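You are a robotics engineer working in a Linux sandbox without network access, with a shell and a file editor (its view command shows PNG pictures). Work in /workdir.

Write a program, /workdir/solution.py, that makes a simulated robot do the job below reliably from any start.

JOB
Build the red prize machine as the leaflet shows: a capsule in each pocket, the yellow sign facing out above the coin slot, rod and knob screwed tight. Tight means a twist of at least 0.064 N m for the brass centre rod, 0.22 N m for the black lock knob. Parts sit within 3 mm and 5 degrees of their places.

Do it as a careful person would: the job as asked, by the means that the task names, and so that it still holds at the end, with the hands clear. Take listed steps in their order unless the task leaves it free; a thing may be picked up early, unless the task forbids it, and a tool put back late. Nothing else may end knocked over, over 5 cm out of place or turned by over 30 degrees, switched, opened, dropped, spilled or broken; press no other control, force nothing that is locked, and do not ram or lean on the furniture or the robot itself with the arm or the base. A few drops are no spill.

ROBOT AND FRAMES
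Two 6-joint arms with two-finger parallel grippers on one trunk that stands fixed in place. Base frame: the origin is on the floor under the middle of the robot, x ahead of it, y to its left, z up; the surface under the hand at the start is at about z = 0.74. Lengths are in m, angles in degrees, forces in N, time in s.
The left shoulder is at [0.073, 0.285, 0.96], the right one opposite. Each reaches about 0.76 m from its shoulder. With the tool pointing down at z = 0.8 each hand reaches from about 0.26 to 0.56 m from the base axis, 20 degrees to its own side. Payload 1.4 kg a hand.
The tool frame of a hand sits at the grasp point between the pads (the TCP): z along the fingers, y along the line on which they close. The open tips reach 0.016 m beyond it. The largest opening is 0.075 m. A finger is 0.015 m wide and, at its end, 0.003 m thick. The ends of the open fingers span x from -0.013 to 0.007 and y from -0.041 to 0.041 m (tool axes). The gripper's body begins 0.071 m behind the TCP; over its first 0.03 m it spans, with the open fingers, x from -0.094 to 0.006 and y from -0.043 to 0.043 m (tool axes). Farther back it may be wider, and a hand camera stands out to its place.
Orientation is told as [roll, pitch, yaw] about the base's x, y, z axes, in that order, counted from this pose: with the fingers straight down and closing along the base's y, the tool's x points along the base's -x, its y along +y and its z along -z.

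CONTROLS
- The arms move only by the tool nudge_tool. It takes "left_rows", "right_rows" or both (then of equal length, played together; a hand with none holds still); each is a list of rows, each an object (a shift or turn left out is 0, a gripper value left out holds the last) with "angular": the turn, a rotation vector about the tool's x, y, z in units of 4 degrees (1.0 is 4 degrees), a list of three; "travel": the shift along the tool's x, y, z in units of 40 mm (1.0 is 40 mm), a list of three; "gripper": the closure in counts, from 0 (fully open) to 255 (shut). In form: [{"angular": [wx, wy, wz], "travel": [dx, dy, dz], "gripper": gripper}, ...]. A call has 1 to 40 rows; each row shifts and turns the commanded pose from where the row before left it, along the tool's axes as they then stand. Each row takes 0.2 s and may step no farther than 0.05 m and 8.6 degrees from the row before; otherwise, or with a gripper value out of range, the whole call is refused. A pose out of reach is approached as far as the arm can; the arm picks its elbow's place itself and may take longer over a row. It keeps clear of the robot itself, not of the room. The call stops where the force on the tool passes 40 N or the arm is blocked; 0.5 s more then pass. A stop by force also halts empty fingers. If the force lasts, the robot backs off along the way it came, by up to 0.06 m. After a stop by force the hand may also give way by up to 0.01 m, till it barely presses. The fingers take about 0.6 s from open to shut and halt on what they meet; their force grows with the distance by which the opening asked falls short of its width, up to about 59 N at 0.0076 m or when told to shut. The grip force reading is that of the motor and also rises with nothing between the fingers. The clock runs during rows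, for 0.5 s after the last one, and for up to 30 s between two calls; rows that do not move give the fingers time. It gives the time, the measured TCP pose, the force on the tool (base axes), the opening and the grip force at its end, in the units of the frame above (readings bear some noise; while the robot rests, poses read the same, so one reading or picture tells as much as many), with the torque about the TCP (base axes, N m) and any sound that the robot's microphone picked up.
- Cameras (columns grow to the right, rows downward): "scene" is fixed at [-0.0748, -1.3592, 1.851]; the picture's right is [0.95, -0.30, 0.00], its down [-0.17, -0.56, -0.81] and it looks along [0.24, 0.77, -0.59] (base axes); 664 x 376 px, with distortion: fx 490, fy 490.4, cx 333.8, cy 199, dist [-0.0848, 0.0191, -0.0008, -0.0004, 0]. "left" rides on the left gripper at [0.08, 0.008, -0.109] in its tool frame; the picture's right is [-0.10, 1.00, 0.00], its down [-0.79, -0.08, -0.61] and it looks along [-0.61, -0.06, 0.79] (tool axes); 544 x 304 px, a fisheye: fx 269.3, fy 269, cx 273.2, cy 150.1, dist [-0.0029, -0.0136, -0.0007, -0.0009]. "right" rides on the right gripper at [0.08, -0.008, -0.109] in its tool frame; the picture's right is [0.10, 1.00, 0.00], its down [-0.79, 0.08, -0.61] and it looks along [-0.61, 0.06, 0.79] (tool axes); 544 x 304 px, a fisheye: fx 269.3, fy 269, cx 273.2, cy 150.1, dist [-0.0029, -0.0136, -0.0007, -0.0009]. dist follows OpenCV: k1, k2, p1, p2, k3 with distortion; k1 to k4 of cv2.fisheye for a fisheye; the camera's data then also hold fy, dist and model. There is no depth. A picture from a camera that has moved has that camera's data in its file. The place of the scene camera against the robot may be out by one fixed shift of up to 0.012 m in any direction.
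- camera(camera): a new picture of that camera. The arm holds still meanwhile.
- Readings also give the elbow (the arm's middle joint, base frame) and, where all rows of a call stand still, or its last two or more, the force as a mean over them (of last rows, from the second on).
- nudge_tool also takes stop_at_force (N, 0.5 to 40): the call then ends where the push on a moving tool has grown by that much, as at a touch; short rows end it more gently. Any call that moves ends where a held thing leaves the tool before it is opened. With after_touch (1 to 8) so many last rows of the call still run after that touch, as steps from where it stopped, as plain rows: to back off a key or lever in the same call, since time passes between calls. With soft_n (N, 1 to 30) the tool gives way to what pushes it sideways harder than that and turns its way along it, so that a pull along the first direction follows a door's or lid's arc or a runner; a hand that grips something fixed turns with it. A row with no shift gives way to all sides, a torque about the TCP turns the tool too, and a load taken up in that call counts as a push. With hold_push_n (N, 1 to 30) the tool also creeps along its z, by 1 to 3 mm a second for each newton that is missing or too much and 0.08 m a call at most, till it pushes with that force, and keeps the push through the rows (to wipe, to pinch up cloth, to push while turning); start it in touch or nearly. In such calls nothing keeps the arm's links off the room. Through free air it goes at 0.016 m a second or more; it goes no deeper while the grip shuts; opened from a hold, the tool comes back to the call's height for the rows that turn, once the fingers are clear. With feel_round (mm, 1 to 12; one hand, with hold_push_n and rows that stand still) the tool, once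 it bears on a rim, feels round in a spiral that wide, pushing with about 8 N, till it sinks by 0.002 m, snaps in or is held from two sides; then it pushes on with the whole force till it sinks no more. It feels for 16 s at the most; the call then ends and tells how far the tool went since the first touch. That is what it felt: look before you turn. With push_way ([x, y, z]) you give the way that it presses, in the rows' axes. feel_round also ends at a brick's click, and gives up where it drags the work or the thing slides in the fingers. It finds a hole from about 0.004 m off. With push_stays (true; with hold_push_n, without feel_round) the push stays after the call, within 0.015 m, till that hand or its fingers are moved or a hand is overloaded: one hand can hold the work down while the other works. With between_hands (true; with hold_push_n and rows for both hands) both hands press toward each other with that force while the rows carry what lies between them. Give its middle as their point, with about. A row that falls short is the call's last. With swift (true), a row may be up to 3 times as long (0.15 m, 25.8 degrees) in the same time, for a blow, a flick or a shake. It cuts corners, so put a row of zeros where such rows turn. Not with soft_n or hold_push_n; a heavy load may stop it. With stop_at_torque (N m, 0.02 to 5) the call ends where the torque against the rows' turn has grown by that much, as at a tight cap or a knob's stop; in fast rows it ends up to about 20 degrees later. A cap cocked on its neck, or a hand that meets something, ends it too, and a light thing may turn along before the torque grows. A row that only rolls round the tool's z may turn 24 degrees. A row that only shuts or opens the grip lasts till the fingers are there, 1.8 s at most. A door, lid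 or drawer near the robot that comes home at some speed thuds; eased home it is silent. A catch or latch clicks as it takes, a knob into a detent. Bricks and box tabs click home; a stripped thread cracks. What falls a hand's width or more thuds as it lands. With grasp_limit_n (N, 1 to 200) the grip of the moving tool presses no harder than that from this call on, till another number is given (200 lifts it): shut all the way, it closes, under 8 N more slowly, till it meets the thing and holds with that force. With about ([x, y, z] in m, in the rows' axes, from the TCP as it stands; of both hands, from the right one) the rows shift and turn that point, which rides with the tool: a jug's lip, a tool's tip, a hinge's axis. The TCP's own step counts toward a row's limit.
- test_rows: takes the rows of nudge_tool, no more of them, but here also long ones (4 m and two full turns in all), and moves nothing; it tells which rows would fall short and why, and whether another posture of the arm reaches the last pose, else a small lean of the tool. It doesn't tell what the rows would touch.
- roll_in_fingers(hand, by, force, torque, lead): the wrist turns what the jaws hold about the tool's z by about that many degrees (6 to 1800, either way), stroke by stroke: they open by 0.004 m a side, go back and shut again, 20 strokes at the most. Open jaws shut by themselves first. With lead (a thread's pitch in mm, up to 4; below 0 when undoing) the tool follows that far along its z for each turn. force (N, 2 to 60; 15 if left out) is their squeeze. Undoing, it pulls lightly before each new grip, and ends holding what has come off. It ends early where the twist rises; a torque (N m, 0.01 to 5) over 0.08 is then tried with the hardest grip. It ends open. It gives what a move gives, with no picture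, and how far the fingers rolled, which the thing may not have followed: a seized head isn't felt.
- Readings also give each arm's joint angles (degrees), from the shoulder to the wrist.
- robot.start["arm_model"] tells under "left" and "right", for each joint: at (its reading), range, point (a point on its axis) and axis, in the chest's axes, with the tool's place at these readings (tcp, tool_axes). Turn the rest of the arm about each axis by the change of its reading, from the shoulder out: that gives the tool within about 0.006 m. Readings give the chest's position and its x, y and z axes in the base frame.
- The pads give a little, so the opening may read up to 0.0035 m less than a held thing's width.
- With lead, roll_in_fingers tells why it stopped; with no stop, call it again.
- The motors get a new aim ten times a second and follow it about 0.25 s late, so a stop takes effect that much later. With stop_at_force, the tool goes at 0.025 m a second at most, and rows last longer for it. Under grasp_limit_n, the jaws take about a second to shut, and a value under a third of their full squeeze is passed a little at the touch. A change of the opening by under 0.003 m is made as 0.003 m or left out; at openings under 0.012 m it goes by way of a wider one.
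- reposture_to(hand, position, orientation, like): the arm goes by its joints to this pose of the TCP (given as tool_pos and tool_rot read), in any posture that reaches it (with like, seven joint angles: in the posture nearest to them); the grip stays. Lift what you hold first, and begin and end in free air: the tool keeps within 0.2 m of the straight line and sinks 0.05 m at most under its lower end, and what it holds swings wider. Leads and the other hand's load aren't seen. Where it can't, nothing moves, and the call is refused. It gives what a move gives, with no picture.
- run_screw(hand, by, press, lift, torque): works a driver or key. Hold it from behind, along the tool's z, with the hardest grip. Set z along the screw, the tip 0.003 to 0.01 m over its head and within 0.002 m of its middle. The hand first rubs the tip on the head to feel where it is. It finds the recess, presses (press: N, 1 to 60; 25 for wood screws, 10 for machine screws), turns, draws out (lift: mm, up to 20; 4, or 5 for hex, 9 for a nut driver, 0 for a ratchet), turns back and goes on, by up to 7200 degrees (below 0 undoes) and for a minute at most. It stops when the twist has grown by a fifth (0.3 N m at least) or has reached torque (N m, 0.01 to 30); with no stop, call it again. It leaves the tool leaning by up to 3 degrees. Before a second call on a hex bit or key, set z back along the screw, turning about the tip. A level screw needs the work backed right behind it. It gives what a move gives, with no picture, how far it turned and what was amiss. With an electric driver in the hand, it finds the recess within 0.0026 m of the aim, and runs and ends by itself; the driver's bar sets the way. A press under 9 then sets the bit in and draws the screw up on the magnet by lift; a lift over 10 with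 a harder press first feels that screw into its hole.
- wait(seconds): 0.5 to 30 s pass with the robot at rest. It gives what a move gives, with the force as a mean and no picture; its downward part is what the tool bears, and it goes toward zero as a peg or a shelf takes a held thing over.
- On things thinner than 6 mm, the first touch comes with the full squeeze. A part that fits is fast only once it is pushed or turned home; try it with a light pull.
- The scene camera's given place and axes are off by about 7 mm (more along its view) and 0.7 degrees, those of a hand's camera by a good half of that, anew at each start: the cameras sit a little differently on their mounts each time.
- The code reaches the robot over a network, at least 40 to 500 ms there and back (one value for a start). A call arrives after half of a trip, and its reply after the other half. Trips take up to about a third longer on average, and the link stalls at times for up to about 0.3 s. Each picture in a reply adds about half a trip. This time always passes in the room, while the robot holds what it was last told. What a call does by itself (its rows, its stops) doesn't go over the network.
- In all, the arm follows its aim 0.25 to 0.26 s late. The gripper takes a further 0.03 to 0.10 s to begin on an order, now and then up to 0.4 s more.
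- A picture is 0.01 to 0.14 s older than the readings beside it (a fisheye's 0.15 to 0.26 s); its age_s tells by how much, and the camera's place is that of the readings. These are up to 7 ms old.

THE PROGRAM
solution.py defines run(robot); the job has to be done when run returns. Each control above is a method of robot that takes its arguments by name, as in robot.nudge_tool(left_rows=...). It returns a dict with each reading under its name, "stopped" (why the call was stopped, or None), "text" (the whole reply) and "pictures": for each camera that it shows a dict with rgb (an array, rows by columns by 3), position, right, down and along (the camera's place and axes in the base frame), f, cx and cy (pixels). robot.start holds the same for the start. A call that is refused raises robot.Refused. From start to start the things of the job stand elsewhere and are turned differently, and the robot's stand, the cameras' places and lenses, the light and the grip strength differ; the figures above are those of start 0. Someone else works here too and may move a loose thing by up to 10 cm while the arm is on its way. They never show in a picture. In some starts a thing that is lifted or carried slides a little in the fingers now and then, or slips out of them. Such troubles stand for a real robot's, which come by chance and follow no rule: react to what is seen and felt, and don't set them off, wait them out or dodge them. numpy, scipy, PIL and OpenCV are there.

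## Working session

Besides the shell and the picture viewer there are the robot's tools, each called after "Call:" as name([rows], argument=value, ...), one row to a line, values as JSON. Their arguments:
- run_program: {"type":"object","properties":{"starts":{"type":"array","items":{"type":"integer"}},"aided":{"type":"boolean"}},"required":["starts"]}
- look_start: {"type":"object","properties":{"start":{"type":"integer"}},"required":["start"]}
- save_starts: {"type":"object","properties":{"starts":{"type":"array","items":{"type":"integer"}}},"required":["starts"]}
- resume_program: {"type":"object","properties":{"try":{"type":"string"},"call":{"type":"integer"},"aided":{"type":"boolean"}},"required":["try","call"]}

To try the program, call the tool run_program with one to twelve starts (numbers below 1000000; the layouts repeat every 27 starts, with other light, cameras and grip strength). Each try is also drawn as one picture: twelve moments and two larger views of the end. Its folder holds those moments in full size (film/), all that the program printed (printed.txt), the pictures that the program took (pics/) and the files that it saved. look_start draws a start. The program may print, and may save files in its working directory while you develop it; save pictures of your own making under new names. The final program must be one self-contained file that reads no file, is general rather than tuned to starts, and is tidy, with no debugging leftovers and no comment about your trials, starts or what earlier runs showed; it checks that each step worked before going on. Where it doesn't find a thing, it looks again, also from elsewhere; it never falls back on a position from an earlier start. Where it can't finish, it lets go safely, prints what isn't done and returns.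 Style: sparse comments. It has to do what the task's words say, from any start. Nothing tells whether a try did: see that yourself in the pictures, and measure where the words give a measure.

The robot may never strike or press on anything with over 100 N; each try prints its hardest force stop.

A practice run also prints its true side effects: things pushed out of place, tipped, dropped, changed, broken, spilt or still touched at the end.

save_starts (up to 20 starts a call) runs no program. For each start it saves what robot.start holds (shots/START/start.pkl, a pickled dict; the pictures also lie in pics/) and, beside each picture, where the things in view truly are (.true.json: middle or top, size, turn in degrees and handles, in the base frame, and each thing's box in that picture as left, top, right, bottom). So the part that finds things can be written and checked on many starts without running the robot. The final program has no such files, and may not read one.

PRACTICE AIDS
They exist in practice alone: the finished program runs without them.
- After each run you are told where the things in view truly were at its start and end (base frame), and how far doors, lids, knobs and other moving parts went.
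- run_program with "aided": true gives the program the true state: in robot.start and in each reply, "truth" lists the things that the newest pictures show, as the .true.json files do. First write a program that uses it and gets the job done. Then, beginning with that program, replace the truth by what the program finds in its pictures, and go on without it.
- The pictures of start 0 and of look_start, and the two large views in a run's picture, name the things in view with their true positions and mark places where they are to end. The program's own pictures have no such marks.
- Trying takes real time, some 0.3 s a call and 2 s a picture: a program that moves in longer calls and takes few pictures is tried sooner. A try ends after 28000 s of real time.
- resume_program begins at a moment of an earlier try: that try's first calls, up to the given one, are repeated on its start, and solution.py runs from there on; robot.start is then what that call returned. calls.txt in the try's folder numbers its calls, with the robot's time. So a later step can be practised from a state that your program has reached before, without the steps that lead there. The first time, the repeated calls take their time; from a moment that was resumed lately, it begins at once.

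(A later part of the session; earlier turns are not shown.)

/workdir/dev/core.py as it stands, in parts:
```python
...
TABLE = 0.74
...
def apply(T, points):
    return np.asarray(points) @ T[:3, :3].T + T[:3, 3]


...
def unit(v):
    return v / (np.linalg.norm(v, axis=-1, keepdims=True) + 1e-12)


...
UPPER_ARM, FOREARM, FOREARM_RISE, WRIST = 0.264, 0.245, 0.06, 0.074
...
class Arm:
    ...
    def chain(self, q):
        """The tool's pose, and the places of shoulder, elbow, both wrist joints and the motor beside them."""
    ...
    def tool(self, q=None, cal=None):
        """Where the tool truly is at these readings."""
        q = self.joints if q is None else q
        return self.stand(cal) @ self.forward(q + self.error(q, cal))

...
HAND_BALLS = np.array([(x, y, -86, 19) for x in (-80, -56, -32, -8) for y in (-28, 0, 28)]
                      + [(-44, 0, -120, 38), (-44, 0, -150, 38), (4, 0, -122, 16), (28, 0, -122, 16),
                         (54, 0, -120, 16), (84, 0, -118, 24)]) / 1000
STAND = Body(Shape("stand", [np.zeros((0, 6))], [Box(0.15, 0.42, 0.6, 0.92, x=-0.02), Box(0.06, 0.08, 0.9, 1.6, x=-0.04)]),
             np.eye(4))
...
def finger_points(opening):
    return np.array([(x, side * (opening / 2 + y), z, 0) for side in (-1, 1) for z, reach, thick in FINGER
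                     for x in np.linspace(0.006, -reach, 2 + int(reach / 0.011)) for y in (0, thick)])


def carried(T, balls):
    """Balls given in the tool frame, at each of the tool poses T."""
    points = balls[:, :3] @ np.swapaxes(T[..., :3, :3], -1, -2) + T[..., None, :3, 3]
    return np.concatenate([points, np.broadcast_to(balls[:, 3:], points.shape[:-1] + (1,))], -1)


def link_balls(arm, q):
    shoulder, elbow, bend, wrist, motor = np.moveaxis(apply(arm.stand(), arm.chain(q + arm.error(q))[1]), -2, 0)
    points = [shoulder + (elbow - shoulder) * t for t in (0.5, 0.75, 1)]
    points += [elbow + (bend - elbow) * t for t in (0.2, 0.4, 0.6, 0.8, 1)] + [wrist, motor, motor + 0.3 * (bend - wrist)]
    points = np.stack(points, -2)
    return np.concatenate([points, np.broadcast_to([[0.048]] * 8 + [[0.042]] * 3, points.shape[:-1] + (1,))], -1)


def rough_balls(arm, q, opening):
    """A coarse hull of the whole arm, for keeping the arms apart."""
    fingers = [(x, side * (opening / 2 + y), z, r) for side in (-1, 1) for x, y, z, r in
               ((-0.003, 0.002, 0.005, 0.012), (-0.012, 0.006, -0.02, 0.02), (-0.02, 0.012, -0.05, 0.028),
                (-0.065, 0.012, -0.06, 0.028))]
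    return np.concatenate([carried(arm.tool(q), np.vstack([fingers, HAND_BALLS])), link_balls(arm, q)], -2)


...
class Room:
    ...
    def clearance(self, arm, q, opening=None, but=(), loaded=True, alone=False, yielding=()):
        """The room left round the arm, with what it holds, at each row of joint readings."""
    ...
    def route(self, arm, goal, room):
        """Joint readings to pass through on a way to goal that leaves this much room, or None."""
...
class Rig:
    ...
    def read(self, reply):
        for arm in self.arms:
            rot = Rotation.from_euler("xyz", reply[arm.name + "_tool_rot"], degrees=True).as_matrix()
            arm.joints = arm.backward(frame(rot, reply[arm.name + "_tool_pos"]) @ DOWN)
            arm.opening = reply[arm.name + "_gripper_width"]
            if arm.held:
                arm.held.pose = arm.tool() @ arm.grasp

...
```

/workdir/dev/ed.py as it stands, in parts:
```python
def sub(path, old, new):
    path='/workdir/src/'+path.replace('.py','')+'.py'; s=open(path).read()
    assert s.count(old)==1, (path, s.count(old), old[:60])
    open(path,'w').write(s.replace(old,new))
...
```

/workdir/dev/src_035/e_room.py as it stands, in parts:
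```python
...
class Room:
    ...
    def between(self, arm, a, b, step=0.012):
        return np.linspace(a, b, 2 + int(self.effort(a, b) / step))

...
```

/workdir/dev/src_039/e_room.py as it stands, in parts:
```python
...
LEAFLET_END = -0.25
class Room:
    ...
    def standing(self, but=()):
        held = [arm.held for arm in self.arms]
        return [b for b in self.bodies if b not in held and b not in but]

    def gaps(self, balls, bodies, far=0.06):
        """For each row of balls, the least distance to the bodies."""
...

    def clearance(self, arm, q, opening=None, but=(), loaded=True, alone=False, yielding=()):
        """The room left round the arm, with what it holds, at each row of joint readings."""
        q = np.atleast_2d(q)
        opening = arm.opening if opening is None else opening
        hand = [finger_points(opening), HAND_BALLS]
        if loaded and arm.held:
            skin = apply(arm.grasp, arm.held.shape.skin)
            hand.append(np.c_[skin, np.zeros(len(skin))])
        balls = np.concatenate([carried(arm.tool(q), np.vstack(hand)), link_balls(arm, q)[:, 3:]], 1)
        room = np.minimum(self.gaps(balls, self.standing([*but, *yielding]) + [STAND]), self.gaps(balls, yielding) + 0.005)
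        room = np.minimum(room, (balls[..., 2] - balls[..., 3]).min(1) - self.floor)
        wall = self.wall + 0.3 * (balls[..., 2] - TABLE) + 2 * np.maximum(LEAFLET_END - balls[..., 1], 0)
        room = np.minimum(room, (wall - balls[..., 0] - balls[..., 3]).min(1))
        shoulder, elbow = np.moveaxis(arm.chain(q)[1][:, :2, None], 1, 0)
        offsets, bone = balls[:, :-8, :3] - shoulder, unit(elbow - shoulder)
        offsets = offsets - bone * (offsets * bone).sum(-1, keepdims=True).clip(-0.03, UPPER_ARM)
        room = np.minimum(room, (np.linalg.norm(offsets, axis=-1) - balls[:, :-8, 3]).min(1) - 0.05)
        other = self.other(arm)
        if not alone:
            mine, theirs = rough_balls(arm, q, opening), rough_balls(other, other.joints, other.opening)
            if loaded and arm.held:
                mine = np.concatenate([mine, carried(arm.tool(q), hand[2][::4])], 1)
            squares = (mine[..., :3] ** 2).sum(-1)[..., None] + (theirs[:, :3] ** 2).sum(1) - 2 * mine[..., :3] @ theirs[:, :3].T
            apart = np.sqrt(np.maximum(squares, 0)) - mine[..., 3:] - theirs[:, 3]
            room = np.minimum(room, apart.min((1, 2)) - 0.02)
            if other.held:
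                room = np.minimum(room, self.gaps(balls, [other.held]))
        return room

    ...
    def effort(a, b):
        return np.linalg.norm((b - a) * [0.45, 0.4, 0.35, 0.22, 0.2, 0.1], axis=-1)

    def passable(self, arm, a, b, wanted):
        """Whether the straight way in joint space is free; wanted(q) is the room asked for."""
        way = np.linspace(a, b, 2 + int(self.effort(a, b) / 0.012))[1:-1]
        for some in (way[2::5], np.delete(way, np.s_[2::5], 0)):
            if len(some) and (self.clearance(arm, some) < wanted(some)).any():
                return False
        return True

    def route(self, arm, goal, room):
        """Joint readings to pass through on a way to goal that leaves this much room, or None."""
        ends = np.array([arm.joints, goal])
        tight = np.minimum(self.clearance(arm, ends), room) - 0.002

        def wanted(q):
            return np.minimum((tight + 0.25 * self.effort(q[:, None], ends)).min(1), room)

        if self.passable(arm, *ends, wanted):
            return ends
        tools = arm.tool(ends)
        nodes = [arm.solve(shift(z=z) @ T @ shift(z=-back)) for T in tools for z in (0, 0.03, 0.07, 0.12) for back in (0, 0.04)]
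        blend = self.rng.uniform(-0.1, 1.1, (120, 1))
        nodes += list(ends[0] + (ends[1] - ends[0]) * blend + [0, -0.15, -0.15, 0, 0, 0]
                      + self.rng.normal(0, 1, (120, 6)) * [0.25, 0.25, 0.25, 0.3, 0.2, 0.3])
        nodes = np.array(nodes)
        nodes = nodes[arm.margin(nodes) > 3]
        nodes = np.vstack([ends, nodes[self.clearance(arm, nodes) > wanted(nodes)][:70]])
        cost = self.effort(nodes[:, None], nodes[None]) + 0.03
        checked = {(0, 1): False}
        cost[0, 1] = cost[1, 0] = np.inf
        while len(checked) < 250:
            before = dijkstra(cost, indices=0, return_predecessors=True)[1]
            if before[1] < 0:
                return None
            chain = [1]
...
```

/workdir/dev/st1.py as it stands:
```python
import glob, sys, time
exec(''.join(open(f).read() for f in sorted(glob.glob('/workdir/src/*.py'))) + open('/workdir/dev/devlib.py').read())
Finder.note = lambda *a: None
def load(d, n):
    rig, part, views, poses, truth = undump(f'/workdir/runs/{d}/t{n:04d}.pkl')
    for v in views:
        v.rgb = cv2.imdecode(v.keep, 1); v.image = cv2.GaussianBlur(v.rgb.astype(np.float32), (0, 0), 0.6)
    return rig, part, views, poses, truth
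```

```bash
cd /workdir; cat > dev/k1.py <<'E'
exec(open('/workdir/dev/st1.py').read())
rig, part, views, poses, truth = load('041_start223', 850)
R=rig.right; R.joints=R.aim=np.radians([63.7,62.7,64.8,30.8,60.5,109.8]); rig.left.joints=np.radians([35.7,-5.3,97.3,75.4,98.5,34.6])
goal=np.radians([-35.6,-5.4,97.4,75.7,81.3,-34.7])
for floor in (TABLE, TABLE+0.145):
    rig.room.floor=floor
    print('floor',floor,'start clearance',rig.room.clearance(R,R.joints), R.tool()[:3,3])
    c=rig.room.route(R,goal,0.02)
    print(None if c is None else len(c))
    rig.room.floor=TABLE
    if c is not None:
        way=np.vstack([np.linspace(a,b,60) for a,b in zip(c,c[1:])]); print('true min',rig.room.clearance(R,way).min())
E
python3 dev/k1.py; cat src/i_move.py
```

```text
floor 0.74 start clearance [0.03] [0.21 0.26 0.79]
3
true min 0.022186595024024678
floor 0.885 start clearance [-0.12] [0.21 0.26 0.79]
2
true min -0.03189710779528547


# ---------------------------------------------------------------- bringing things into reach

FRICTION, RELIEF, FRICTION_ARM = {BASE: 9.5, PANE_RACK: 2.5}, {BASE: 12.0, PANE_RACK: 0.0}, 0.075
LOW_BALLS = np.array([(84, 0, -118, 24), (-8, -28, -86, 19), (-8, 28, -86, 19), (-44, 0, -166, 48)]) / 1000


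class Mover(Worker):
    """Slides the base, and if need be the pane rack or a far part, to where the arms can work on them."""

    def slideways(self, thing, step, steps, turn, turns):
        """Poses to which the thing can be slid, the cost of getting there, and a function that gives the way."""
        size = (2 * steps + 1, 2 * steps + 1, 2 * turns + 1)
        cells = np.indices(size).reshape(3, -1).T - [steps, steps, turns]
        poses = np.tile(np.eye(4), (len(cells), 1, 1))
        poses[:, :3, :3] = about(2, heading(thing.pose) + cells[:, 2] * turn)
        poses[:, :3, 3] = thing.pos + cells * [step, step, 0]
        feet = thing.shape.foot @ np.swapaxes(poses[:, :3, :3], 1, 2) + poses[:, None, :3, 3]
        others = [body for body in self.room.standing() if body is not thing and body.holder is None]
        fixed, loose = (self.room.elbowroom([body.skin for body in others if (body.shape in PORTABLE) == portable], feet).min(1)
                        for portable in (False, True))
        start = len(cells) // 2
        toll = 1 + 4 * np.exp(-fixed / 0.01) + 2 * np.exp(-loose / 0.01) + 4 * (loose < 0.008)
        toll[fixed < min(0.008, fixed[start] - 0.001)] = np.inf
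        index, links = np.arange(len(cells)).reshape(size), []
        for move in list(itertools.product((-1, 0, 1), repeat=3))[14:]:
            a, b = (index[tuple(slice(max(0, sign * d), n + min(0, sign * d)) for d, n in zip(move, size))].ravel() for sign in (-1, 1))
            cost = np.linalg.norm(np.array(move) * [step, step, 0.1 * turn]) * (toll[a] + toll[b]) / 2
            links.append(np.c_[cost, a, b][np.isfinite(cost)])
        cost, a, b = np.vstack(links).T
        graph = coo_matrix((cost, (a.astype(int), b.astype(int))), (len(cells),) * 2)
        effort, before = dijkstra(graph, directed=False, indices=start, return_predecessors=True)
        reached = np.flatnonzero(np.isfinite(effort))

        def way(i):
            chain = [reached[i]]
            while chain[-1] != start:
                chain.append(before[chain[-1]])
            return poses[chain[::-1]]

        return poses[reached], 2 * effort[reached] + 2 * np.exp(-fixed[reached] / 0.02), way

    def strains(self, poses, heights, avoid=False):
        """For each pose of a pane and each hold, a cost that grows as the right arm nears its limits or the machine."""
        tools = poses[:, None] @ KINDS[PANE].holds
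        margin = np.min([self.right.margin(self.right.solve(shift(z=z) @ tools)) for z in heights], axis=0)
        cost = 8 / np.maximum(margin, 3) + 2 * np.maximum(6 - margin, 0)
        if avoid:
            balls = carried(tools, LOW_BALLS) - np.r_[self.base.pos, 0]
            gap = np.maximum(np.hypot(balls[..., 0], balls[..., 1]) - 0.09, balls[..., 2] - 0.195) - balls[..., 3]
            cost += 250 * np.maximum(0.015 - gap.min(-1), 0)
        return cost

    def rack_way(self, pane, front=None, toll=2.5):
        """A way for the pane rack that brings this pane into reach; toll is the cost of moving it at all.
        The sign pane, its handle, goes last and is taken with the rack back near home."""
        rack, kind, sign = pane.holder, KINDS[PANE], self.every(SIGN)[0]
        poses, cost, way = self.slideways(rack, 0.01, 17 if pane is sign else 12, 5 * DEG, 15 if pane is sign else 10)
        moved = np.linalg.norm((poses - rack.pose)[:, :3] * [0.07, 0.07, 0, 1], axis=(1, 2))
        away = self.astray(poses)
        astray = away > np.where(moved < 1e-6, 0.9, 0.8)
        cost += toll * (moved > 1e-6) if toll else 100 * (moved < 0.012)
        if pane is sign:
            cost += astray * (200 + 20 * away)
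        else:
            cost += astray * (5 + 0.5 * away + 4 * np.maximum(away - 2.8, 0))
            cost += 2 * (kind.costs + self.strains(poses @ pane.slot, (0, 0.055), True)).min(1)
        some = np.flatnonzero(~astray)
        holding = kind.costs + (0 if front is None else self.strains(front[None], (0, kind.entry + 0.012))[0])
        cost[some] += (holding + self.strains(poses[some] @ sign.slot, (0, 0.055), True)).min(1)
        return way(np.argmin(cost))

    def astray(self, poses):
        """How far the pane rack at these poses is from home, as a share of what is allowed."""
        turned = wrap(np.arctan2(poses[..., 1, 0], poses[..., 0, 0]) - heading(self.home))
        return np.maximum(np.linalg.norm(poses[..., :3, 3] - self.home[:3, 3], axis=-1) / 0.05, np.abs(turned) / (31.5 * DEG))

    def base_way(self, tries):
        """A way for the base to a place where both arms work well and all four panes can go in.
        With every try, more has to be gained by it."""
        kind, start, sign = KINDS[PANE], self.base.pose, self.every(SIGN)[0]
        poses, cost, way = self.slideways(self.base, 0.015, 18, 10 * DEG, 18)
        left, right = (np.linalg.norm((poses[:, :3, 3] - arm.foot)[:, :2], axis=1) for arm in self.arms)
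        cost += ((right - 0.4) / 0.07) ** 2 + (np.maximum(left - 0.5, 0) / 0.08) ** 2
        cost += (0.8 + 0.6 * tries) * (np.abs(poses - start).max((1, 2)) > 1e-6)
        best = np.argsort(cost)[:2500]
        putting = [kind.costs + self.strains(poses[best] @ wall, (0, kind.entry + 0.012)) for wall in WALLS]
        cost = cost[best] + sum(costs.min(1) for costs in putting[1:])
        self.base.pose = place = poses[best[np.argmin(cost + putting[0].min(1))]]
        stand = self.rack_way(self.every(PANE)[-1])[-1]
        if self.astray(stand) > 0.8:
            stand = self.rack_way(sign)[-1]
        taking = self.strains(stand[None] @ sign.slot, (0, 0.055), True)
        self.base.pose = start
        cost += (putting[0] + taking).min(1) + 15 * np.linalg.norm(poses[best, :3, 3] - place[:3, 3], axis=1)
        return way(best[np.argmin(cost)])

    def handhold(self, thing, handle, way, gape, twist=0.0):
        """The arm and the hold on the handle that go farthest along the way, and how many of its poses they reach."""
        kind = KINDS[thing.shape]
        pads = carried(kind.holds, finger_points(0))[..., :3]
        holds = np.array([nudged(hold, np.r_[0, 0, 0, 0, 0, twist], pad[pad[:, 2] < handle.shape.height].mean(0))
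                          for hold, pad in zip(kind.holds, pads)])
        tools = (way @ inverse(thing.pose) @ self.tipped(handle))[:, None] @ holds
        tools[0] = self.astride(handle, holds)
        options, yielding = [], self.neighbours(handle) * (gape < kind.gape)
        for arm in self.arms:
            q, above = arm.solve(tools), arm.solve(shift(z=self.rise(handle)) @ tools)
            margin = np.minimum.accumulate(np.minimum(arm.margin(q), arm.margin(above)))
            for i in np.flatnonzero(margin[0] > 4):
                if self.room.clearance(arm, [q[0, i], above[0, i]], gape, alone=True, yielding=yielding).min() > 0.001:
                    free = margin[:, i] > 4
                    free[free] = self.room.clearance(arm, q[free, i], gape, [thing] + self.riders(thing), alone=True) > 0.004
                    count = int(np.cumprod(free).sum())
                    if count >= min(2, len(way)):
                        cost = kind.costs[i] + 8 / margin[count - 1, i] + self.staleness(thing, arm, q[0, i])
                        options.append((cost - 6 * count / len(way), arm, holds[i], count))
        return min(options, key=lambda option: option[0])[1:] if options else None

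    def tow(self, arm, thing, grasp, way):
        """Pulls the gripped thing along the way, as hard as it takes to keep it sliding.
        The hand bears some of the base's weight, or it would tip, and grips anew before it creeps off."""
        kind, metric = KINDS[thing.shape], np.array([1, 1, 0, 0, 0, FRICTION_ARM])
        pull, stalls, gripped = 0.5, 0, 0
        for tug in range(20 + 6 * len(way)):
            before = thing.pose
            gaps = [np.linalg.norm(twist_between(before, pose) * metric) for pose in way]
            ahead = next((i for i in range(np.argmin(gaps) + 1, len(way)) if gaps[i] > 0.012), -1)
            if gaps[ahead] < 0.004 or stalls > 3:
                return
            if thing is self.base and tug > gripped + 9 and 0.0045 < (arm.tool() - before @ grasp)[2, 3] < 0.009:
                self.follow(arm, [arm.aim, arm.joints], 0.012)
                self.unclasp(arm, kind.width + 0.01)
                self.settle(arm, before @ grasp, within=0.0015)
                self.fingers(arm, 0, kind.force)
                pull, gripped = 0.85 * pull, tug
                self.note('regrip')
            if not kind.held_at(arm.opening):
                return
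            course = twist_between(before, way[ahead]) / gaps[ahead]
            goal = nudged(before, course * min(gaps[ahead], 0.006)) @ grasp
            q, load = arm.solve(goal), pull * FRICTION[thing.shape] * course * metric ** 2
            if arm.margin(q) < 0:
                return
            strain = arm.strain(q, np.r_[before[:2, 3], goal[2, 3]], load[:3] + UP * RELIEF[thing.shape], load[3:])
            if not self.follow(arm, [arm.aim, q + strain], 0.012, 0):
                return
            tool = arm.tool()
            turn = yawed(np.angle(complex(*tool[:2, 1]) / complex(*grasp[:2, 1])))
            thing.pose = shift(*(tool - turn @ grasp)[:2, 3], TABLE) @ turn
            gained = twist_between(before, thing.pose) * metric ** 2 @ course
            pull = float(np.clip(pull + np.clip(25 * (0.006 - gained), -0.15, 0.12), 0, 1.7))
            stalls = stalls + 1 if gained < 0.001 and pull > 1.69 else 0
            self.note('tug %.2f %.1f %d' % (pull, gained * 1e3, ahead), None, None, twist_between(tool, thing.pose @ grasp))

    def drag(self, thing, handle, way):
        """Grips the handle and slides the thing along the way, as far as one grip goes."""
        wide, narrow = KINDS[thing.shape].gape, KINDS[handle.shape].gape
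        turning = math.copysign(DEG, wrap(heading(way[-1]) - heading(way[0])))
        twists = (10, 20, 30, -10, -20, -30, 40, -40) * (thing is not handle)
        for gape, twist in [(wide, 0), (narrow, 0)] + [(wide, twist) for twist in twists]:
            found = self.handhold(thing, handle, way[:1] if twist else way, gape, twist * turning)
            if found:
                break
        else:
            raise Trouble(f"no hold by which to slide the {thing.name}")
        arm, hold, count = found
        self.note('drag %s %s tilt %.0f: %d of %d' % (thing.name, arm.name, lean(hold @ DOWN) / DEG, count, len(way)))
        self.tried.append((thing, arm, arm.solve(self.astride(handle, hold))))
        self.grip(arm, handle, hold, gape)
        self.tried.pop()
        if count > 1:
            self.tow(arm, thing, inverse(thing.pose) @ handle.pose @ hold, way[:count])
        elif thing is not handle:
            twist = wrap(np.angle(complex(*arm.tool()[:2, 1]) / complex(*thing.pose[:2, 1])), math.pi)
            thing.pose = nudged(thing.pose, np.r_[0, 0, 0, 0, 0, twist], arm.tool()[:3, 3])
        self.withdraw(arm, handle, gape)

    @staticmethod
    def hook(arm, part, tilt, inward=0.0):
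        """The tool's pose with the back of the shut fingers on the part's far edge, that much nearer to the arm."""
        bearing = math.atan2(*(part.pos - arm.foot)[1::-1])
        edge = yawed(bearing, part.pos) @ shift(KINDS[part.shape].width / 2 - inward, 0, part.shape.height)
        sideways = yawed(-arm.side * math.pi / 2) @ shift(0.002, -0.0055 * arm.side, -0.009)
        return edge @ pitched(3 * inward - tilt * DEG) @ DOWN @ sideways

    def rake(self, arm, part):
        """Draws a part that lies too far out for any hold toward the arm."""
        self.locate(arm, part)
        tilt = next((t for t in range(44, 68, 2) if arm.margin(arm.solve(self.hook(arm, part, t))) > 3), 68)
        above = shift(z=0.025) @ self.hook(arm, part, tilt)
        entry = above @ shift(z=-max(0.04, part.pos[0] - self.room.wall + 0.04))
        self.go(arm, entry, 0)
        self.slide(arm, entry, above)
        self.settle(arm, above, within=0.0015)
        self.confirm(self.view(arm), part, 0.6)
        inward = np.r_[np.zeros(8), np.linspace(0, 0.07, 24)]
        tools = np.array([self.hook(arm, part, tilt, by) for by in inward])
        q, out = arm.solve(tools), unit((part.pos - arm.foot) * [1, 1, 0])
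        raked = np.c_[part.middle - np.outer(inward, out), np.full(len(q), part.shape.size)]
        gaps = self.room.gaps(np.concatenate([rough_balls(arm, q, 0), raked[:, None]], 1), self.room.standing([part]))
        count = int(np.cumprod((gaps > 0) & (arm.margin(q) > 0)).sum())
        self.note('rake tilt %d count %d' % (tilt, count))
        if count > 10:
            loads = (1.5 + part.shape.weight) * (UP + np.outer(inward > 0, out))
            path = [joints + arm.strain(joints, tool[:3, 3], -load) for joints, tool, load in zip(q, tools, loads)]
            self.play(arm, np.vstack([np.linspace(arm.aim, path[0], 9)[1:], path[8:count]]))
            part.pose = shift(*-inward[count - 1] * out) @ part.pose
            entry = shift(z=0.06) @ tools[count - 1] @ shift(z=-0.06)
            self.follow(arm, [arm.aim, arm.solve(shift(z=0.035) @ tools[count - 1])], 0.01)
        self.slide(arm, arm.tool(), entry)

    def free_spots(self, part, radius, outlines=()):
        """Spots on the table, best first, that are that far from the other things and from these outlines."""
        spots = table_grid(0.02).reshape(-1, 3)
        room = self.room.elbowroom([*outlines, *(body.skin for body in self.room.standing([part]))], spots) - radius
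        cost = np.linalg.norm(spots - part.pos, axis=1) + 2 * np.maximum(spots[:, 0] - 0.5, 0) - 4 * np.minimum(room, 0.05)
        return spots[room > 0.012][np.argsort(cost[room > 0.012])]

    def put_down(self, part, poses):
        """Puts the part on the table in one of the poses. False if no hold suits."""
        seats = [inverse(self.base.pose) @ pose for pose in poses]
        if not self.choose(part, seats):
            return False
        arm, seat = self.take(part, seats)
        self.lift(arm)
        self.go(arm, self.aimed(arm, seat, 0.025))
        self.lower(arm, seat, 0.0)
        self.release(arm, None, self.base.pose @ seat)
        return True

    def set_aside(self, part, outlines):
        """Puts a part down on a free spot, clear of these outlines."""
        spots = self.free_spots(part, np.linalg.norm(part.shape.foot, axis=1).max(), outlines)
        for some in np.array_split(spots, 1 + len(spots) // 6)[:8]:
            if self.put_down(part, [yawed(heading(part.pose) + a, spot) for spot in some for a in (-0.7, 0, 0.7)]):
                return
        raise Trouble(f"no room to put the {part.name} aside")

    def turn_up(self, part, seats):
        """Stands a fallen part up, or lays it another way, so that a hold on it suits one of the seats."""
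        def suits(pose):
            part.pose = pose
            free = all(other.distance(part.skin).min() > 0.012 for other in self.room.standing([part]))
            choice, part.pose = free and self.choose(part, seats), start
            return choice

        start, over = part.pose, lean(part.pose) > 140 * DEG
        tilts = (90,) if over or part.shape in STICKS else (0, 90, 90)
        spots = self.free_spots(part, 0.8 * part.shape.size)[:200:3] if self.choose(part, [inverse(self.base.pose) @ start]) else ()
        for spot, tilt in zip(np.repeat(spots, 3, axis=0), itertools.cycle(tilts)):
            angle = self.room.rng.uniform(-math.pi, math.pi)
            poses = [yawed(angle + off, spot) @ part.shape.resting(tilt) for off in (0, -0.15, 0.15)]
            if all(map(suits, poses[1:])) and self.put_down(part, [poses[0] @ yawed(roll) for roll in (QUARTERS if over else [0])]):
                return
        raise Trouble(f"no hold on the fallen {part.name}")

    def haul(self, thing, handle, plan):
        """Slides a thing till plan finds nothing more to gain. True if it was moved."""
        moved = False
        self.locate(self.right, handle)
        for tries in range(12):
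            way = plan(tries)
            if len(way) == 1:
                break
            swept = [apply(pose, thing.shape.skin) for pose in way]
            blocking = [body for body in self.every(*PORTABLE) if body.holder is None and self.room.elbowroom(
                swept, apply(body.pose, body.shape.foot), False).min() < 0.008]
            try:
                if blocking:
                    self.set_aside(blocking[0], swept)
                else:
                    moved = True
                    self.drag(thing, handle, way)
            except Trouble as trouble:
                self.note('trouble %s' % trouble)
                self.let_go()
            self.follow_base() if thing is self.base else self.locate(self.right, handle)
        return moved

    def let_go(self):
        """Puts what the hands hold back where it came from."""
        for arm in self.arms:
            if arm.held:
                holder, seat, grasp, _, draw = arm.source
                place = inverse(self.base.pose) @ (holder.pose @ seat if holder else seat)
                for (x, y), arm.grasp in itertools.product(1.5 * PECKS[2:-1], (grasp, arm.grasp)):
                    self.go(arm, self.aimed(arm, place @ shift(x, y), draw))
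                    self.settle(arm, self.aimed(arm, place @ shift(x, y), draw), arm.held.pos)
                    if self.lower(arm, place @ shift(x, y), 0.0) < 0.006:
                        break
                    self.back_off(arm, place, draw)
                else:
                    self.lower(arm, place, 0.0)
                self.release(arm, holder, seat)
```

```bash
cd /workdir; cat src/j_job.py src/d_parts.py
```

```text
# ---------------------------------------------------------------- the job

class Builder(Mover):
    """Follows the leaflet."""

    def mounted(self, *shapes):
        return [body for body in self.every(*shapes) if body.holder is self.base]

    def waiting(self, *shapes):
        return [body for body in self.every(*shapes) if body.holder is not self.base]

    def anchors(self, part, seat):
        """The mounted parts that form this seat."""
        if part.shape in (PANE, SIGN):
            return [post for post in self.mounted(POST) if np.linalg.norm((post.seat - seat)[:2, 3]) < 0.07]
        return self.mounted({CAPSULE: WHEEL, LID: ROD, KNOB: ROD}.get(part.shape))

    def mount(self, part, seats, torque=None, others=()):
        """Puts the part in one of the seats, or if need be of the others, screws it tight if a torque is given, and checks it."""
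        troubles, lost = 0, False
        for _ in range(8):
            try:
                self.let_go()
                if lost:
                    seats, lost = self.retrieve(part, seats, others), False
                threaded, fallen = torque and part.holder is self.base, part.fallen
                if self.racked(part):
                    self.bring(part, seats)
                elif part.holder is None and part.shape in PORTABLE and not fallen:
                    self.draw_in(part, seats)
                arm, seat = self.take(part, [shift(z=(seats[0] - part.seat)[2, 3]) @ part.seat] if threaded else seats)
                if not threaded:
                    self.lift(arm)
                    seat = self.insert(arm, seat, self.anchors(part, seat))
                if torque and not fallen:
                    self.park(self.room.other(arm))
                    self.screw(arm, seat, torque)
                else:
                    self.release(arm, self.base, seat)
                if not (torque and fallen):
                    return self.inspect(arm, part)
            except Trouble as trouble:
                self.note('trouble %s' % trouble)
                troubles, lost = troubles + 1, True
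                if troubles > 4:
                    raise
        raise Trouble(f"the {part.name} does not stay in its place")

    def retrieve(self, part, seats, others):
        """Looks whether the part has strayed, and readies a fallen one to be taken. Returns the seats to try."""
        for _ in range(3):
            if not (self.find_stray(part) and part.fallen) or self.choose(part, seats):
                break
            if self.choose(part, others):
                return others
            self.turn_up(part, seats)
        return seats

    def bring(self, pane, seats):
        """Slides the rack, where that is needed, till a hold on the pane suits one of the seats."""
        sign = self.every(SIGN)[0]
        if pane is sign or len(self.riders(pane.holder)) == 4 or not self.choose(pane, seats):
            self.haul(pane.holder, sign, lambda tries: self.rack_way(
                pane, self.base.pose @ WALLS[0], (2.5 + 0.5 * tries) * bool(self.choose(pane, seats))))

    def draw_in(self, part, seats):
        """Rakes a far part in till a hold on it suits one of the seats."""
        arm = self.nearer(part)
        for _ in range(3):
            if np.linalg.norm((part.pos - arm.foot)[:2]) > 0.57 and not self.choose(part, seats):
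                self.rake(arm, part)

    def inspect(self, arm, part):
        """Checks in pictures that the part sits in its seat, and not next to it."""
        seat, views = part.seat, [self.view(arm), self.view(self.room.other(arm))]
        for share in (0.5, 0.47, 0.44, 0.4):
            if not self.track(views):
                self.follow_base()
            fits, misses = [], []
            for doubt in (1, 4):
                fits.append(self.refine(views, {part: own_axes(part, spread(doubt, doubt, 1.5 * doubt, 0.5, 0.5, 1))}, [self.base]))
                self.note('inspect' if doubt == 1 else 'wide', fits[-1], part, self.offset(part, seat))
                misses.append(np.linalg.norm(self.offset(part, seat)[:3]))
                fits[-1].undo()
            astray = misses[0] > 0.0033 or misses[1] > 0.0055 and fits[1].score(part) > fits[0].score(part) + 20
            if fits[0].shows(part, share, above=0.09 if part.shape in (PANE, SIGN) else -1.0) and not astray:
                return
            top = part.skin[part.shape.skin[:, 2] > part.shape.height - 0.01]
            views = [self.look(hand, top, (0.16, 0.3), (25, 60), lambda q, cameras: self.room.rng.uniform(0, 0.6, len(q)),
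                               [part], 0.6, [self.deck()]) or self.view(hand) for hand in self.arms]
        raise Trouble(f"the {part.name} is not in its place")

    def vacant(self, seats, *shapes):
        taken = [body.seat[:2, 3] for body in self.mounted(*shapes)]
        return [seat for seat in seats if all(np.linalg.norm(seat[:2, 3] - place) > 0.015 for place in taken)]

    def farthest(self, seats):
        """Those of the seats that lie farthest from the robot."""
        away = [np.linalg.norm((self.base.pose @ seat)[:2, 3] - self.right.foot[:2]) for seat in seats]
        return [seat for seat, distance in zip(seats, away) if distance > max(away) - 0.001]

    def prepare(self):
        """Finds the kit and slides the base to a good place, again if it does not stay there."""
        self.survey()
        self.home = self.every(PANE_RACK)[0].pose
        for _ in range(3):
            start = self.base.pos
            moved = self.haul(self.base, self.base, self.base_way)
            site = self.base.pos
            if moved:
                self.calibrate(5 if np.linalg.norm(site - start) > 0.06 else 3)
            if np.linalg.norm(self.base.pos - site) < 0.015:
                return

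    def wheel(self):
        self.mount(self.every(WHEEL)[0], [yawed(a, UP * DECK) for a in QUARTERS])

    def capsules(self):
        seats = [yawed(a) @ yawed(b, (POCKET, 0, DECK)) for a in QUARTERS for b in ANY_WAY]
        for capsule in self.waiting(CAPSULE):
            self.mount(capsule, self.vacant(seats, CAPSULE))

    def rod(self):
        self.mount(self.every(ROD)[0], [yawed(a, UP * (DECK + 0.0095)) for a in ANY_WAY], 0.1)

    def posts(self):
        seats = [yawed(a, (x, y, DECK - 0.024)) for x, y in CORNERS for a in QUARTERS]
        for post in self.waiting(POST)[::-1]:
            self.mount(post, self.farthest(self.vacant(seats, POST)), others=self.vacant(seats, POST))

    def panes(self):
        seats = [wall @ yawed(a) for wall in WALLS[1:] for a in (0, math.pi)]
        for pane in self.waiting(PANE)[::-1]:
            self.mount(pane, self.vacant(seats, PANE))
        self.mount(self.every(SIGN)[0], WALLS[:1])

    def lid(self):
        self.mount(self.every(LID)[0], [yawed(a, UP * (DECK + 0.094)) for a in QUARTERS])

    def knob(self):
        self.mount(self.every(KNOB)[0], [yawed(a, UP * (DECK + 0.13)) for a in ANY_WAY], 0.3)

    def clear_away(self):
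        """Empties both hands and takes them clear of the work."""
        for _ in range(3):
            with suppress(Trouble):
                self.let_go()
        for arm in self.arms:
            with suppress(Trouble):
                if not arm.held:
                    self.unclasp(arm, min(arm.opening + 0.012, 0.075))
                self.park(arm)


def run(robot):
    builder = Builder(robot)
    steps = [builder.wheel, builder.capsules, builder.rod, builder.posts, builder.panes, builder.lid, builder.knob]
    try:
        builder.prepare()
        while steps:
            steps[0]()
            del steps[0]
        print("The prize machine is built.")
    except (Trouble, robot.Refused) as trouble:
        print(f"Stopped: {trouble}. Not done: {', '.join(step.__name__ for step in steps)}.")
    finally:
        builder.clear_away()


# ---------------------------------------------------------------- the kit (origins at the foot, z up)

DECK, DRIVE_TOP, CORNER, POCKET = 0.092, 0.102, 0.057, 0.03
QUARTERS, ANY_WAY = np.arange(4) * math.pi / 2, np.arange(12) * math.pi / 6
CORNERS = [(x, y) for x in (-CORNER, CORNER) for y in (-CORNER, CORNER)]


def grooved(z):
    side = [(-7, -7), (-2.2, -7), (-2.2, -3.7), (2.2, -3.7), (2.2, -7)]
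    return outline([tuple(apply(yawed(a), (x / 1000, y / 1000, z))) for a in QUARTERS for x, y in side], 0.002)


def block(name, hx, hy, height, slots=(), grain=2.0):
    return Shape(name, [rectangle(hx, hy, height), rectangle(hx, hy, 0, 0.008), *slots], [Box(hx, hy, 0, height)], grain=grain)


BASE = Shape("base", [rectangle(0.07, 0.07, DECK), rectangle(0.07, 0.07, 0.002, 0.006), uprights(0.07, 0.07, 0, DECK, 0.006),
              rectangle(0.0112, 0.0112, DRIVE_TOP, 0.003), circle(0.004, DRIVE_TOP)]
             + [rectangle(0.0077, 0.0077, DECK, 0.003, x, y) for x, y in CORNERS],
             [Box(0.07, 0.07, 0, DECK), Box(0.011, 0.011, DECK, DRIVE_TOP),
              Box(0.034, 0.002, 0.002, 0.087, y=-0.072), Box(0.025, 0.011, 0.04, 0.07, y=-0.081)])
WHEEL = Shape("wheel", [circle(0.0491, 0.014), circle(0.0491, 0, 0.006), circle(0.012, 0.0359), circle(0.0065, 0.0359, 0.002)]
              + [circle(0.0148, 0.014, 0.003, POCKET * math.cos(a), POCKET * math.sin(a)) for a in QUARTERS],
              [Cylinder(0.049, 0, 0.014, sides=False), Cylinder(0.012, 0.014, 0.036)], 0.9)
CAPSULE = Shape("capsule", [circle(0.0139, 0.001, 0.002), circle(0.0139, 0.01, 0.002)],
                [Cylinder(0.0139, 0, 0.01), Ball(0.0093, 0.016), Cylinder(0.0137, 0.01, 0.0195, clear=True),
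                 Ball(0.0137, 0.0195, clear=True)], 0.1, yellowness)
ROD = Shape("rod", [circle(0.0037, 0, 0.002), circle(0.0057, 0.0077, 0.002), circle(0.0057, 0.12, 0.002), circle(0.0037, 0.133, 0.002)],
            [Cylinder(0.0037, 0, 0.0077), Cylinder(0.00575, 0.0077, 0.12), Cylinder(0.0038, 0.12, 0.133)], 1.1, yellowness)
POST = Shape("post", [grooved(0.124), grooved(0), uprights(0.0068, 0.0068, 0, 0.124), uprights(0.0021, 0.0068, 0, 0.124, 0.008),
                      uprights(0.0068, 0.0021, 0, 0.124, 0.008)], [Box(0.0069, 0.0069, 0, 0.1234)], 0.55)
PANE_EDGES = [rectangle(0.053, 0.0014, z) for z in (0, 0.0063, 0.0939, 0.1)] + [uprights(0.053, 0.0015, 0.006, 0.094, 0.006)]
PANE_SOLIDS = [Box(0.053, 0.0015, 0, 0.0063), Box(0.053, 0.0015, 0.0939, 0.1), Box(0.052, 0.0015, 0, 0.093, clear=True)]
PANE = Shape("pane", PANE_EDGES, PANE_SOLIDS, 0.45, blueness)
SIGN = Shape("sign pane", PANE_EDGES + [outline([(x, -0.0017, z) for x, z in
                                    ((-0.0425, 0.046), (0.0425, 0.046), (0.0425, 0.087), (-0.0425, 0.087))])],
             PANE_SOLIDS + [Box(0.042, 0.0002, 0.0465, 0.0865, y=-0.0015)], 0.45,
             lambda rgb: np.maximum(blueness(rgb), yellowness(rgb)))
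LID = Shape("lid", [rectangle(0.0698, 0.0698, 0.0098), rectangle(0.0698, 0.0698, 0), circle(0.0166, 0.0278), circle(0.0064, 0.028, 0.002)],
            [Box(0.07, 0.07, 0, 0.0098), Cylinder(0.0168, 0.0098, 0.0275)], 3.0)
KNOB = Shape("knob", [circle(0.004, 0, 0.002), circle(0.015, 0, 0.002), circle(0.015, 0.016), circle(0.0132, 0.0185, 0.002)],
             [Cylinder(0.015, 0, 0.016), Cylinder(0.0132, 0.016, 0.0185, sides=False)], 0.3)
POST_RACK = block("post rack", 0.096, 0.03, 0.035)
PANE_ROW = (-0.054, -0.018, 0.018, 0.054)
PANE_RACK = block("pane rack", 0.0663, 0.071, 0.022, [rectangle(0.054, 0.0026, 0.022, 0.01, y=y) for y in PANE_ROW], 3.0)
TRAY = block("capsule tray", 0.099, 0.0285, 0.011)

WARM = (WOOD, YELLOW)
SLOTS = {POST_RACK: [(POST, shift(x, 0, 0.005)) for x in (-0.072, -0.036, 0, 0.036)] + [(ROD, shift(0.072, 0, 0.005))],
         PANE_RACK: [(shape, shift(0, y, 0.005)) for shape, y in zip((SIGN, PANE, PANE, PANE), PANE_ROW)],
         TRAY: [(CAPSULE, shift(x, 0, 0.004)) for x in (-0.0705, -0.0235, 0.0235, 0.0705)]}


def spots(radius, z, places):
    return np.vstack([circle(radius, z, 0.008, x, y) for x, y in places])


def bars(z, ys):
    return np.vstack([line((-0.055, y, z), (0.055, y, z), 0.018) for y in ys])


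def streak(shape, colours, tilt):
    """The pattern of a fallen stick: these colours along it, and neither beside it nor beyond its ends."""
    rest, inner = shape.resting(tilt), shape.skin[:, 0].max() - 0.003
    groups = [(-0.1, [(0, 0, z)]) for z in (-0.01, shape.height + 0.01)]
    for z in np.linspace(0.006, shape.height - 0.006, 7):
        groups += [(0.17, [(0, -inner, z), (0, inner, z)]), (-0.17, [(0, -0.017, z), (0, 0.017, z)])]
    return Pattern(360, *[(colours, weight, apply(rest, points)) for weight, points in groups], rest=rest)


CAPSULE_ROW = [(x, 0) for x in (-0.0705, -0.0235, 0.0235, 0.0705)]
PATTERNS = {
    LID: Pattern(90, ((RED,), 1, rectangle(0.064, 0.064, 0.01, 0.016)), ((RED,), -1, rectangle(0.08, 0.08, 0.01, 0.02))),
    WHEEL: Pattern(90, ((WHITE,), 0.6, circle(0.046, 0.014, 0.014)), ((WHITE,), -0.6, circle(0.057, 0.014, 0.018)),
                   ((DARK, BLACK), 0.5, spots(0.009, 0.014, [(POCKET, 0), (0, POCKET), (-POCKET, 0), (0, -POCKET)])),
                   ((DARK, BLACK), -0.5, circle(0.046, 0.014, 0.014))),
    KNOB: Pattern(1, ((DIMNESS,), 1.5, circle(0.009, 0.014, 0.005)), ((BLACK, DARK), 0.2, circle(0.009, 0.014, 0.005)),
                  ((DIMNESS,), -1.5, circle(0.024, 0.014, 0.012)), ((RED, WHITE, WOOD), -0.3, circle(0.024, 0.014, 0.012))),
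    TRAY: Pattern(180, (WARM, 1, spots(0.006, 0.018, CAPSULE_ROW)), (WARM, -0.6, rectangle(0.1, 0.025, 0.018, 0.02)),
                  (WARM, -0.4, spots(0.002, 0.018, [(-0.047, 0), (0, 0), (0.047, 0)]))),
    POST_RACK: Pattern(360, (WARM, 0.8, rectangle(0.09, 0.024, 0.035, 0.014)), (WARM, -0.8, rectangle(0.107, 0.041, 0.035, 0.018)),
                       ((GOLD,), 0.2, [(0.072, 0, 0.115)]), ((GOLD,), 0.2, [(0.072, 0, 0.07)])),
    PANE_RACK: Pattern(360, ((BLUE,), 0.7, bars(0.102, PANE_ROW)), ((BLUE,), -0.4, bars(0.102, (-0.036, 0, 0.036))),
                       (WARM, 0.5, rectangle(0.06, 0.065, 0.022, 0.02)), (WARM, -0.5, rectangle(0.077, 0.082, 0.022, 0.022)),
                       ((GOLD,), 0.3, line((-0.045, -0.055, 0.072), (0.045, -0.055, 0.072), 0.018))),
}
STRAYS = {CAPSULE: [Pattern(1, ((*WARM, GOLD), 1, circle(0.006, 0.014)), ((*WARM, GOLD), -1, circle(0.024, 0.014, 0.012)))],
          KNOB: [PATTERNS[KNOB]],
          POST: [streak(POST, (GROOVES,), tilt) for tilt in (90, 82, 74, 66)],
          ROD: [streak(ROD, (GOLD, YELLOW), tilt) for tilt in (90, 82, 74, 66)]}
PORTABLE, STICKS = (WHEEL, KNOB, LID), (POST, ROD)
```

```bash
cd /workdir; cp -r src dev/src_041; cat dev/ed.py; python3 - <<'E'
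exec(open('/workdir/dev/ed.py').read())
between('e_room.py','    def clearance(self, arm, q, opening=None','    @staticmethod\n    def effort','''    def clearances(self, arm, q, opening=None, but=(), loaded=True, alone=False, yielding=()):
        """At each row of joint readings, how far the arm and its load are from the things, the floor, the wall and the robot."""
        q = np.atleast_2d(q)
        opening = arm.opening if opening is None else opening
        hand = [finger_points(opening), HAND_BALLS]
        if loaded and arm.held:
            skin = apply(arm.grasp, arm.held.shape.skin)
            hand.append(np.c_[skin, np.zeros(len(skin))])
        balls = np.concatenate([carried(arm.tool(q), np.vstack(hand)), link_balls(arm, q)[:, 3:]], 1)
        things = np.minimum(self.gaps(balls, self.standing([*but, *yielding]) + [STAND]), self.gaps(balls, yielding) + 0.005)
        floor = (balls[..., 2] - balls[..., 3]).min(1) - self.floor
        wall = self.wall + 0.3 * (balls[..., 2] - TABLE) + 2 * np.maximum(LEAFLET_END - balls[..., 1], 0)
        shoulder, elbow = np.moveaxis(arm.chain(q)[1][:, :2, None], 1, 0)
        offsets, bone = balls[:, :-8, :3] - shoulder, unit(elbow - shoulder)
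        offsets = offsets - bone * (offsets * bone).sum(-1, keepdims=True).clip(-0.03, UPPER_ARM)
        robot = (np.linalg.norm(offsets, axis=-1) - balls[:, :-8, 3]).min(1) - 0.05
        other = self.other(arm)
        if not alone:
            mine, theirs = rough_balls(arm, q, opening), rough_balls(other, other.joints, other.opening)
            if loaded and arm.held:
                mine = np.concatenate([mine, carried(arm.tool(q), hand[2][::4])], 1)
            squares = (mine[..., :3] ** 2).sum(-1)[..., None] + (theirs[:, :3] ** 2).sum(1) - 2 * mine[..., :3] @ theirs[:, :3].T
            apart = np.sqrt(np.maximum(squares, 0)) - mine[..., 3:] - theirs[:, 3]
            robot = np.minimum(robot, apart.min((1, 2)) - 0.02)
            if other.held:
                things = np.minimum(things, self.gaps(balls, [other.held]))
        return np.c_[things, floor, (wall - balls[..., 0] - balls[..., 3]).min(1), robot]

    def clearance(self, *args, **options):
        return self.clearances(*args, **options).min(1)

''')
sub('e_room.py','if len(some) and (self.clearance(arm, some) < wanted(some)).any():','if len(some) and (self.clearances(arm, some) < wanted(some)).any():')
sub('e_room.py','''leaves this much room, or None."""
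        ends = np.array([arm.joints, goal])
        tight = np.minimum(self.clearance(arm, ends), room) - 0.002

        def wanted(q):
            return np.minimum((tight + 0.25 * self.effort(q[:, None], ends)).min(1), room)
''','''leaves this much room, or None.
        Near a tight end less will do, but a want of room from one side never excuses a touch on another."""
        ends = np.array([arm.joints, goal])
        given = self.clearances(arm, ends)
        tight = np.minimum(given, given.min(1, keepdims=True).clip(0.004, room)) - 0.002

        def wanted(q):
            return np.minimum((tight + 0.25 * self.effort(q[:, None], ends)[..., None]).min(1), room)
''')
sub('e_room.py','nodes[self.clearance(arm, nodes) > wanted(nodes)][:70]','nodes[(self.clearances(arm, nodes) > wanted(nodes)).all(1)][:70]')
E
sed -n 48,115p src/e_room.py | grep -n "def \|staticmethod"; python3 dev/k1.py; grep -h "FAIL\|DONE\|DROP\|trouble" runs/041_start2{03,04,06,08}/log.txt | cut -c1-100 | grep -i capsule
```

```text
def sub(path, old, new):
    path='/workdir/src/'+path.replace('.py','')+'.py'; s=open(path).read()
    assert s.count(old)==1, (path, s.count(old), old[:60])
    open(path,'w').write(s.replace(old,new))
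def between(path, a, b, new):
    path='/workdir/src/'+path.replace('.py','')+'.py'; s=open(path).read(); assert s.count(a)==1, (path, s.count(a), a); i=s.index(a); j=s.index(b,i) if b else len(s)
    open(path,'w').write(s[:i]+new+s[j:])
4:    def clearances(self, arm, q, opening=None, but=(), loaded=True, alone=False, yielding=()):
32:    def clearance(self, *args, **options):
35:    @staticmethod
36:    def effort(a, b):
39:    def passable(self, arm, a, b, wanted):
47:    def route(self, arm, goal, room):
54:        def wanted(q):
floor 0.74 start clearance [0.03] [0.21 0.26 0.79]
3
true min 0.022186595024024678
floor 0.885 start clearance [-0.12] [0.21 0.26 0.79]
3
true min 0.026613858478653052
#174 DONE capsule
#186 DROP capsule tilt 35
#188 trouble the capsule slipped out of the fingers
#241 trouble the capsule is not under the hand
#258 trouble the capsule is not under the hand
#284 FAIL capsule: no way for the left arm
#301 DROP capsule tilt 42
#303 trouble the capsule slipped out of the fingers
#377 DONE capsule
#382 trouble the capsule is not to be seen
#425 DONE capsule
#263 DONE capsule
#274 DROP capsule tilt 36
#276 trouble the capsule slipped out of the fingers
#317 DONE capsule
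#322 trouble the capsule is not to be seen
#360 DONE capsule
#372 DROP capsule tilt 57
#374 trouble the capsule slipped out of the fingers
#418 DONE capsule
#245 DONE capsule
#256 DROP capsule tilt 51
#258 trouble the capsule slipped out of the fingers
#307 DONE capsule
#312 trouble the capsule is not to be seen
#357 DONE capsule
#368 DROP capsule tilt 51
#370 trouble the capsule slipped out of the fingers
#419 DONE capsule
#181 DONE capsule
#192 DROP capsule tilt 42
#194 trouble the capsule slipped out of the fingers
#343 trouble no hold on the capsule brings it to its place
#343 FAIL capsule: no hold on the capsule brings it to its place
#358 DROP capsule tilt 46
#360 trouble the capsule slipped out of the fingers
#460 trouble the fingers missed the capsule
#569 FAIL capsule: too long
#595 DROP capsule tilt 35
#597 trouble the capsule slipped out of the fingers
#807 FAIL capsule: too long
```

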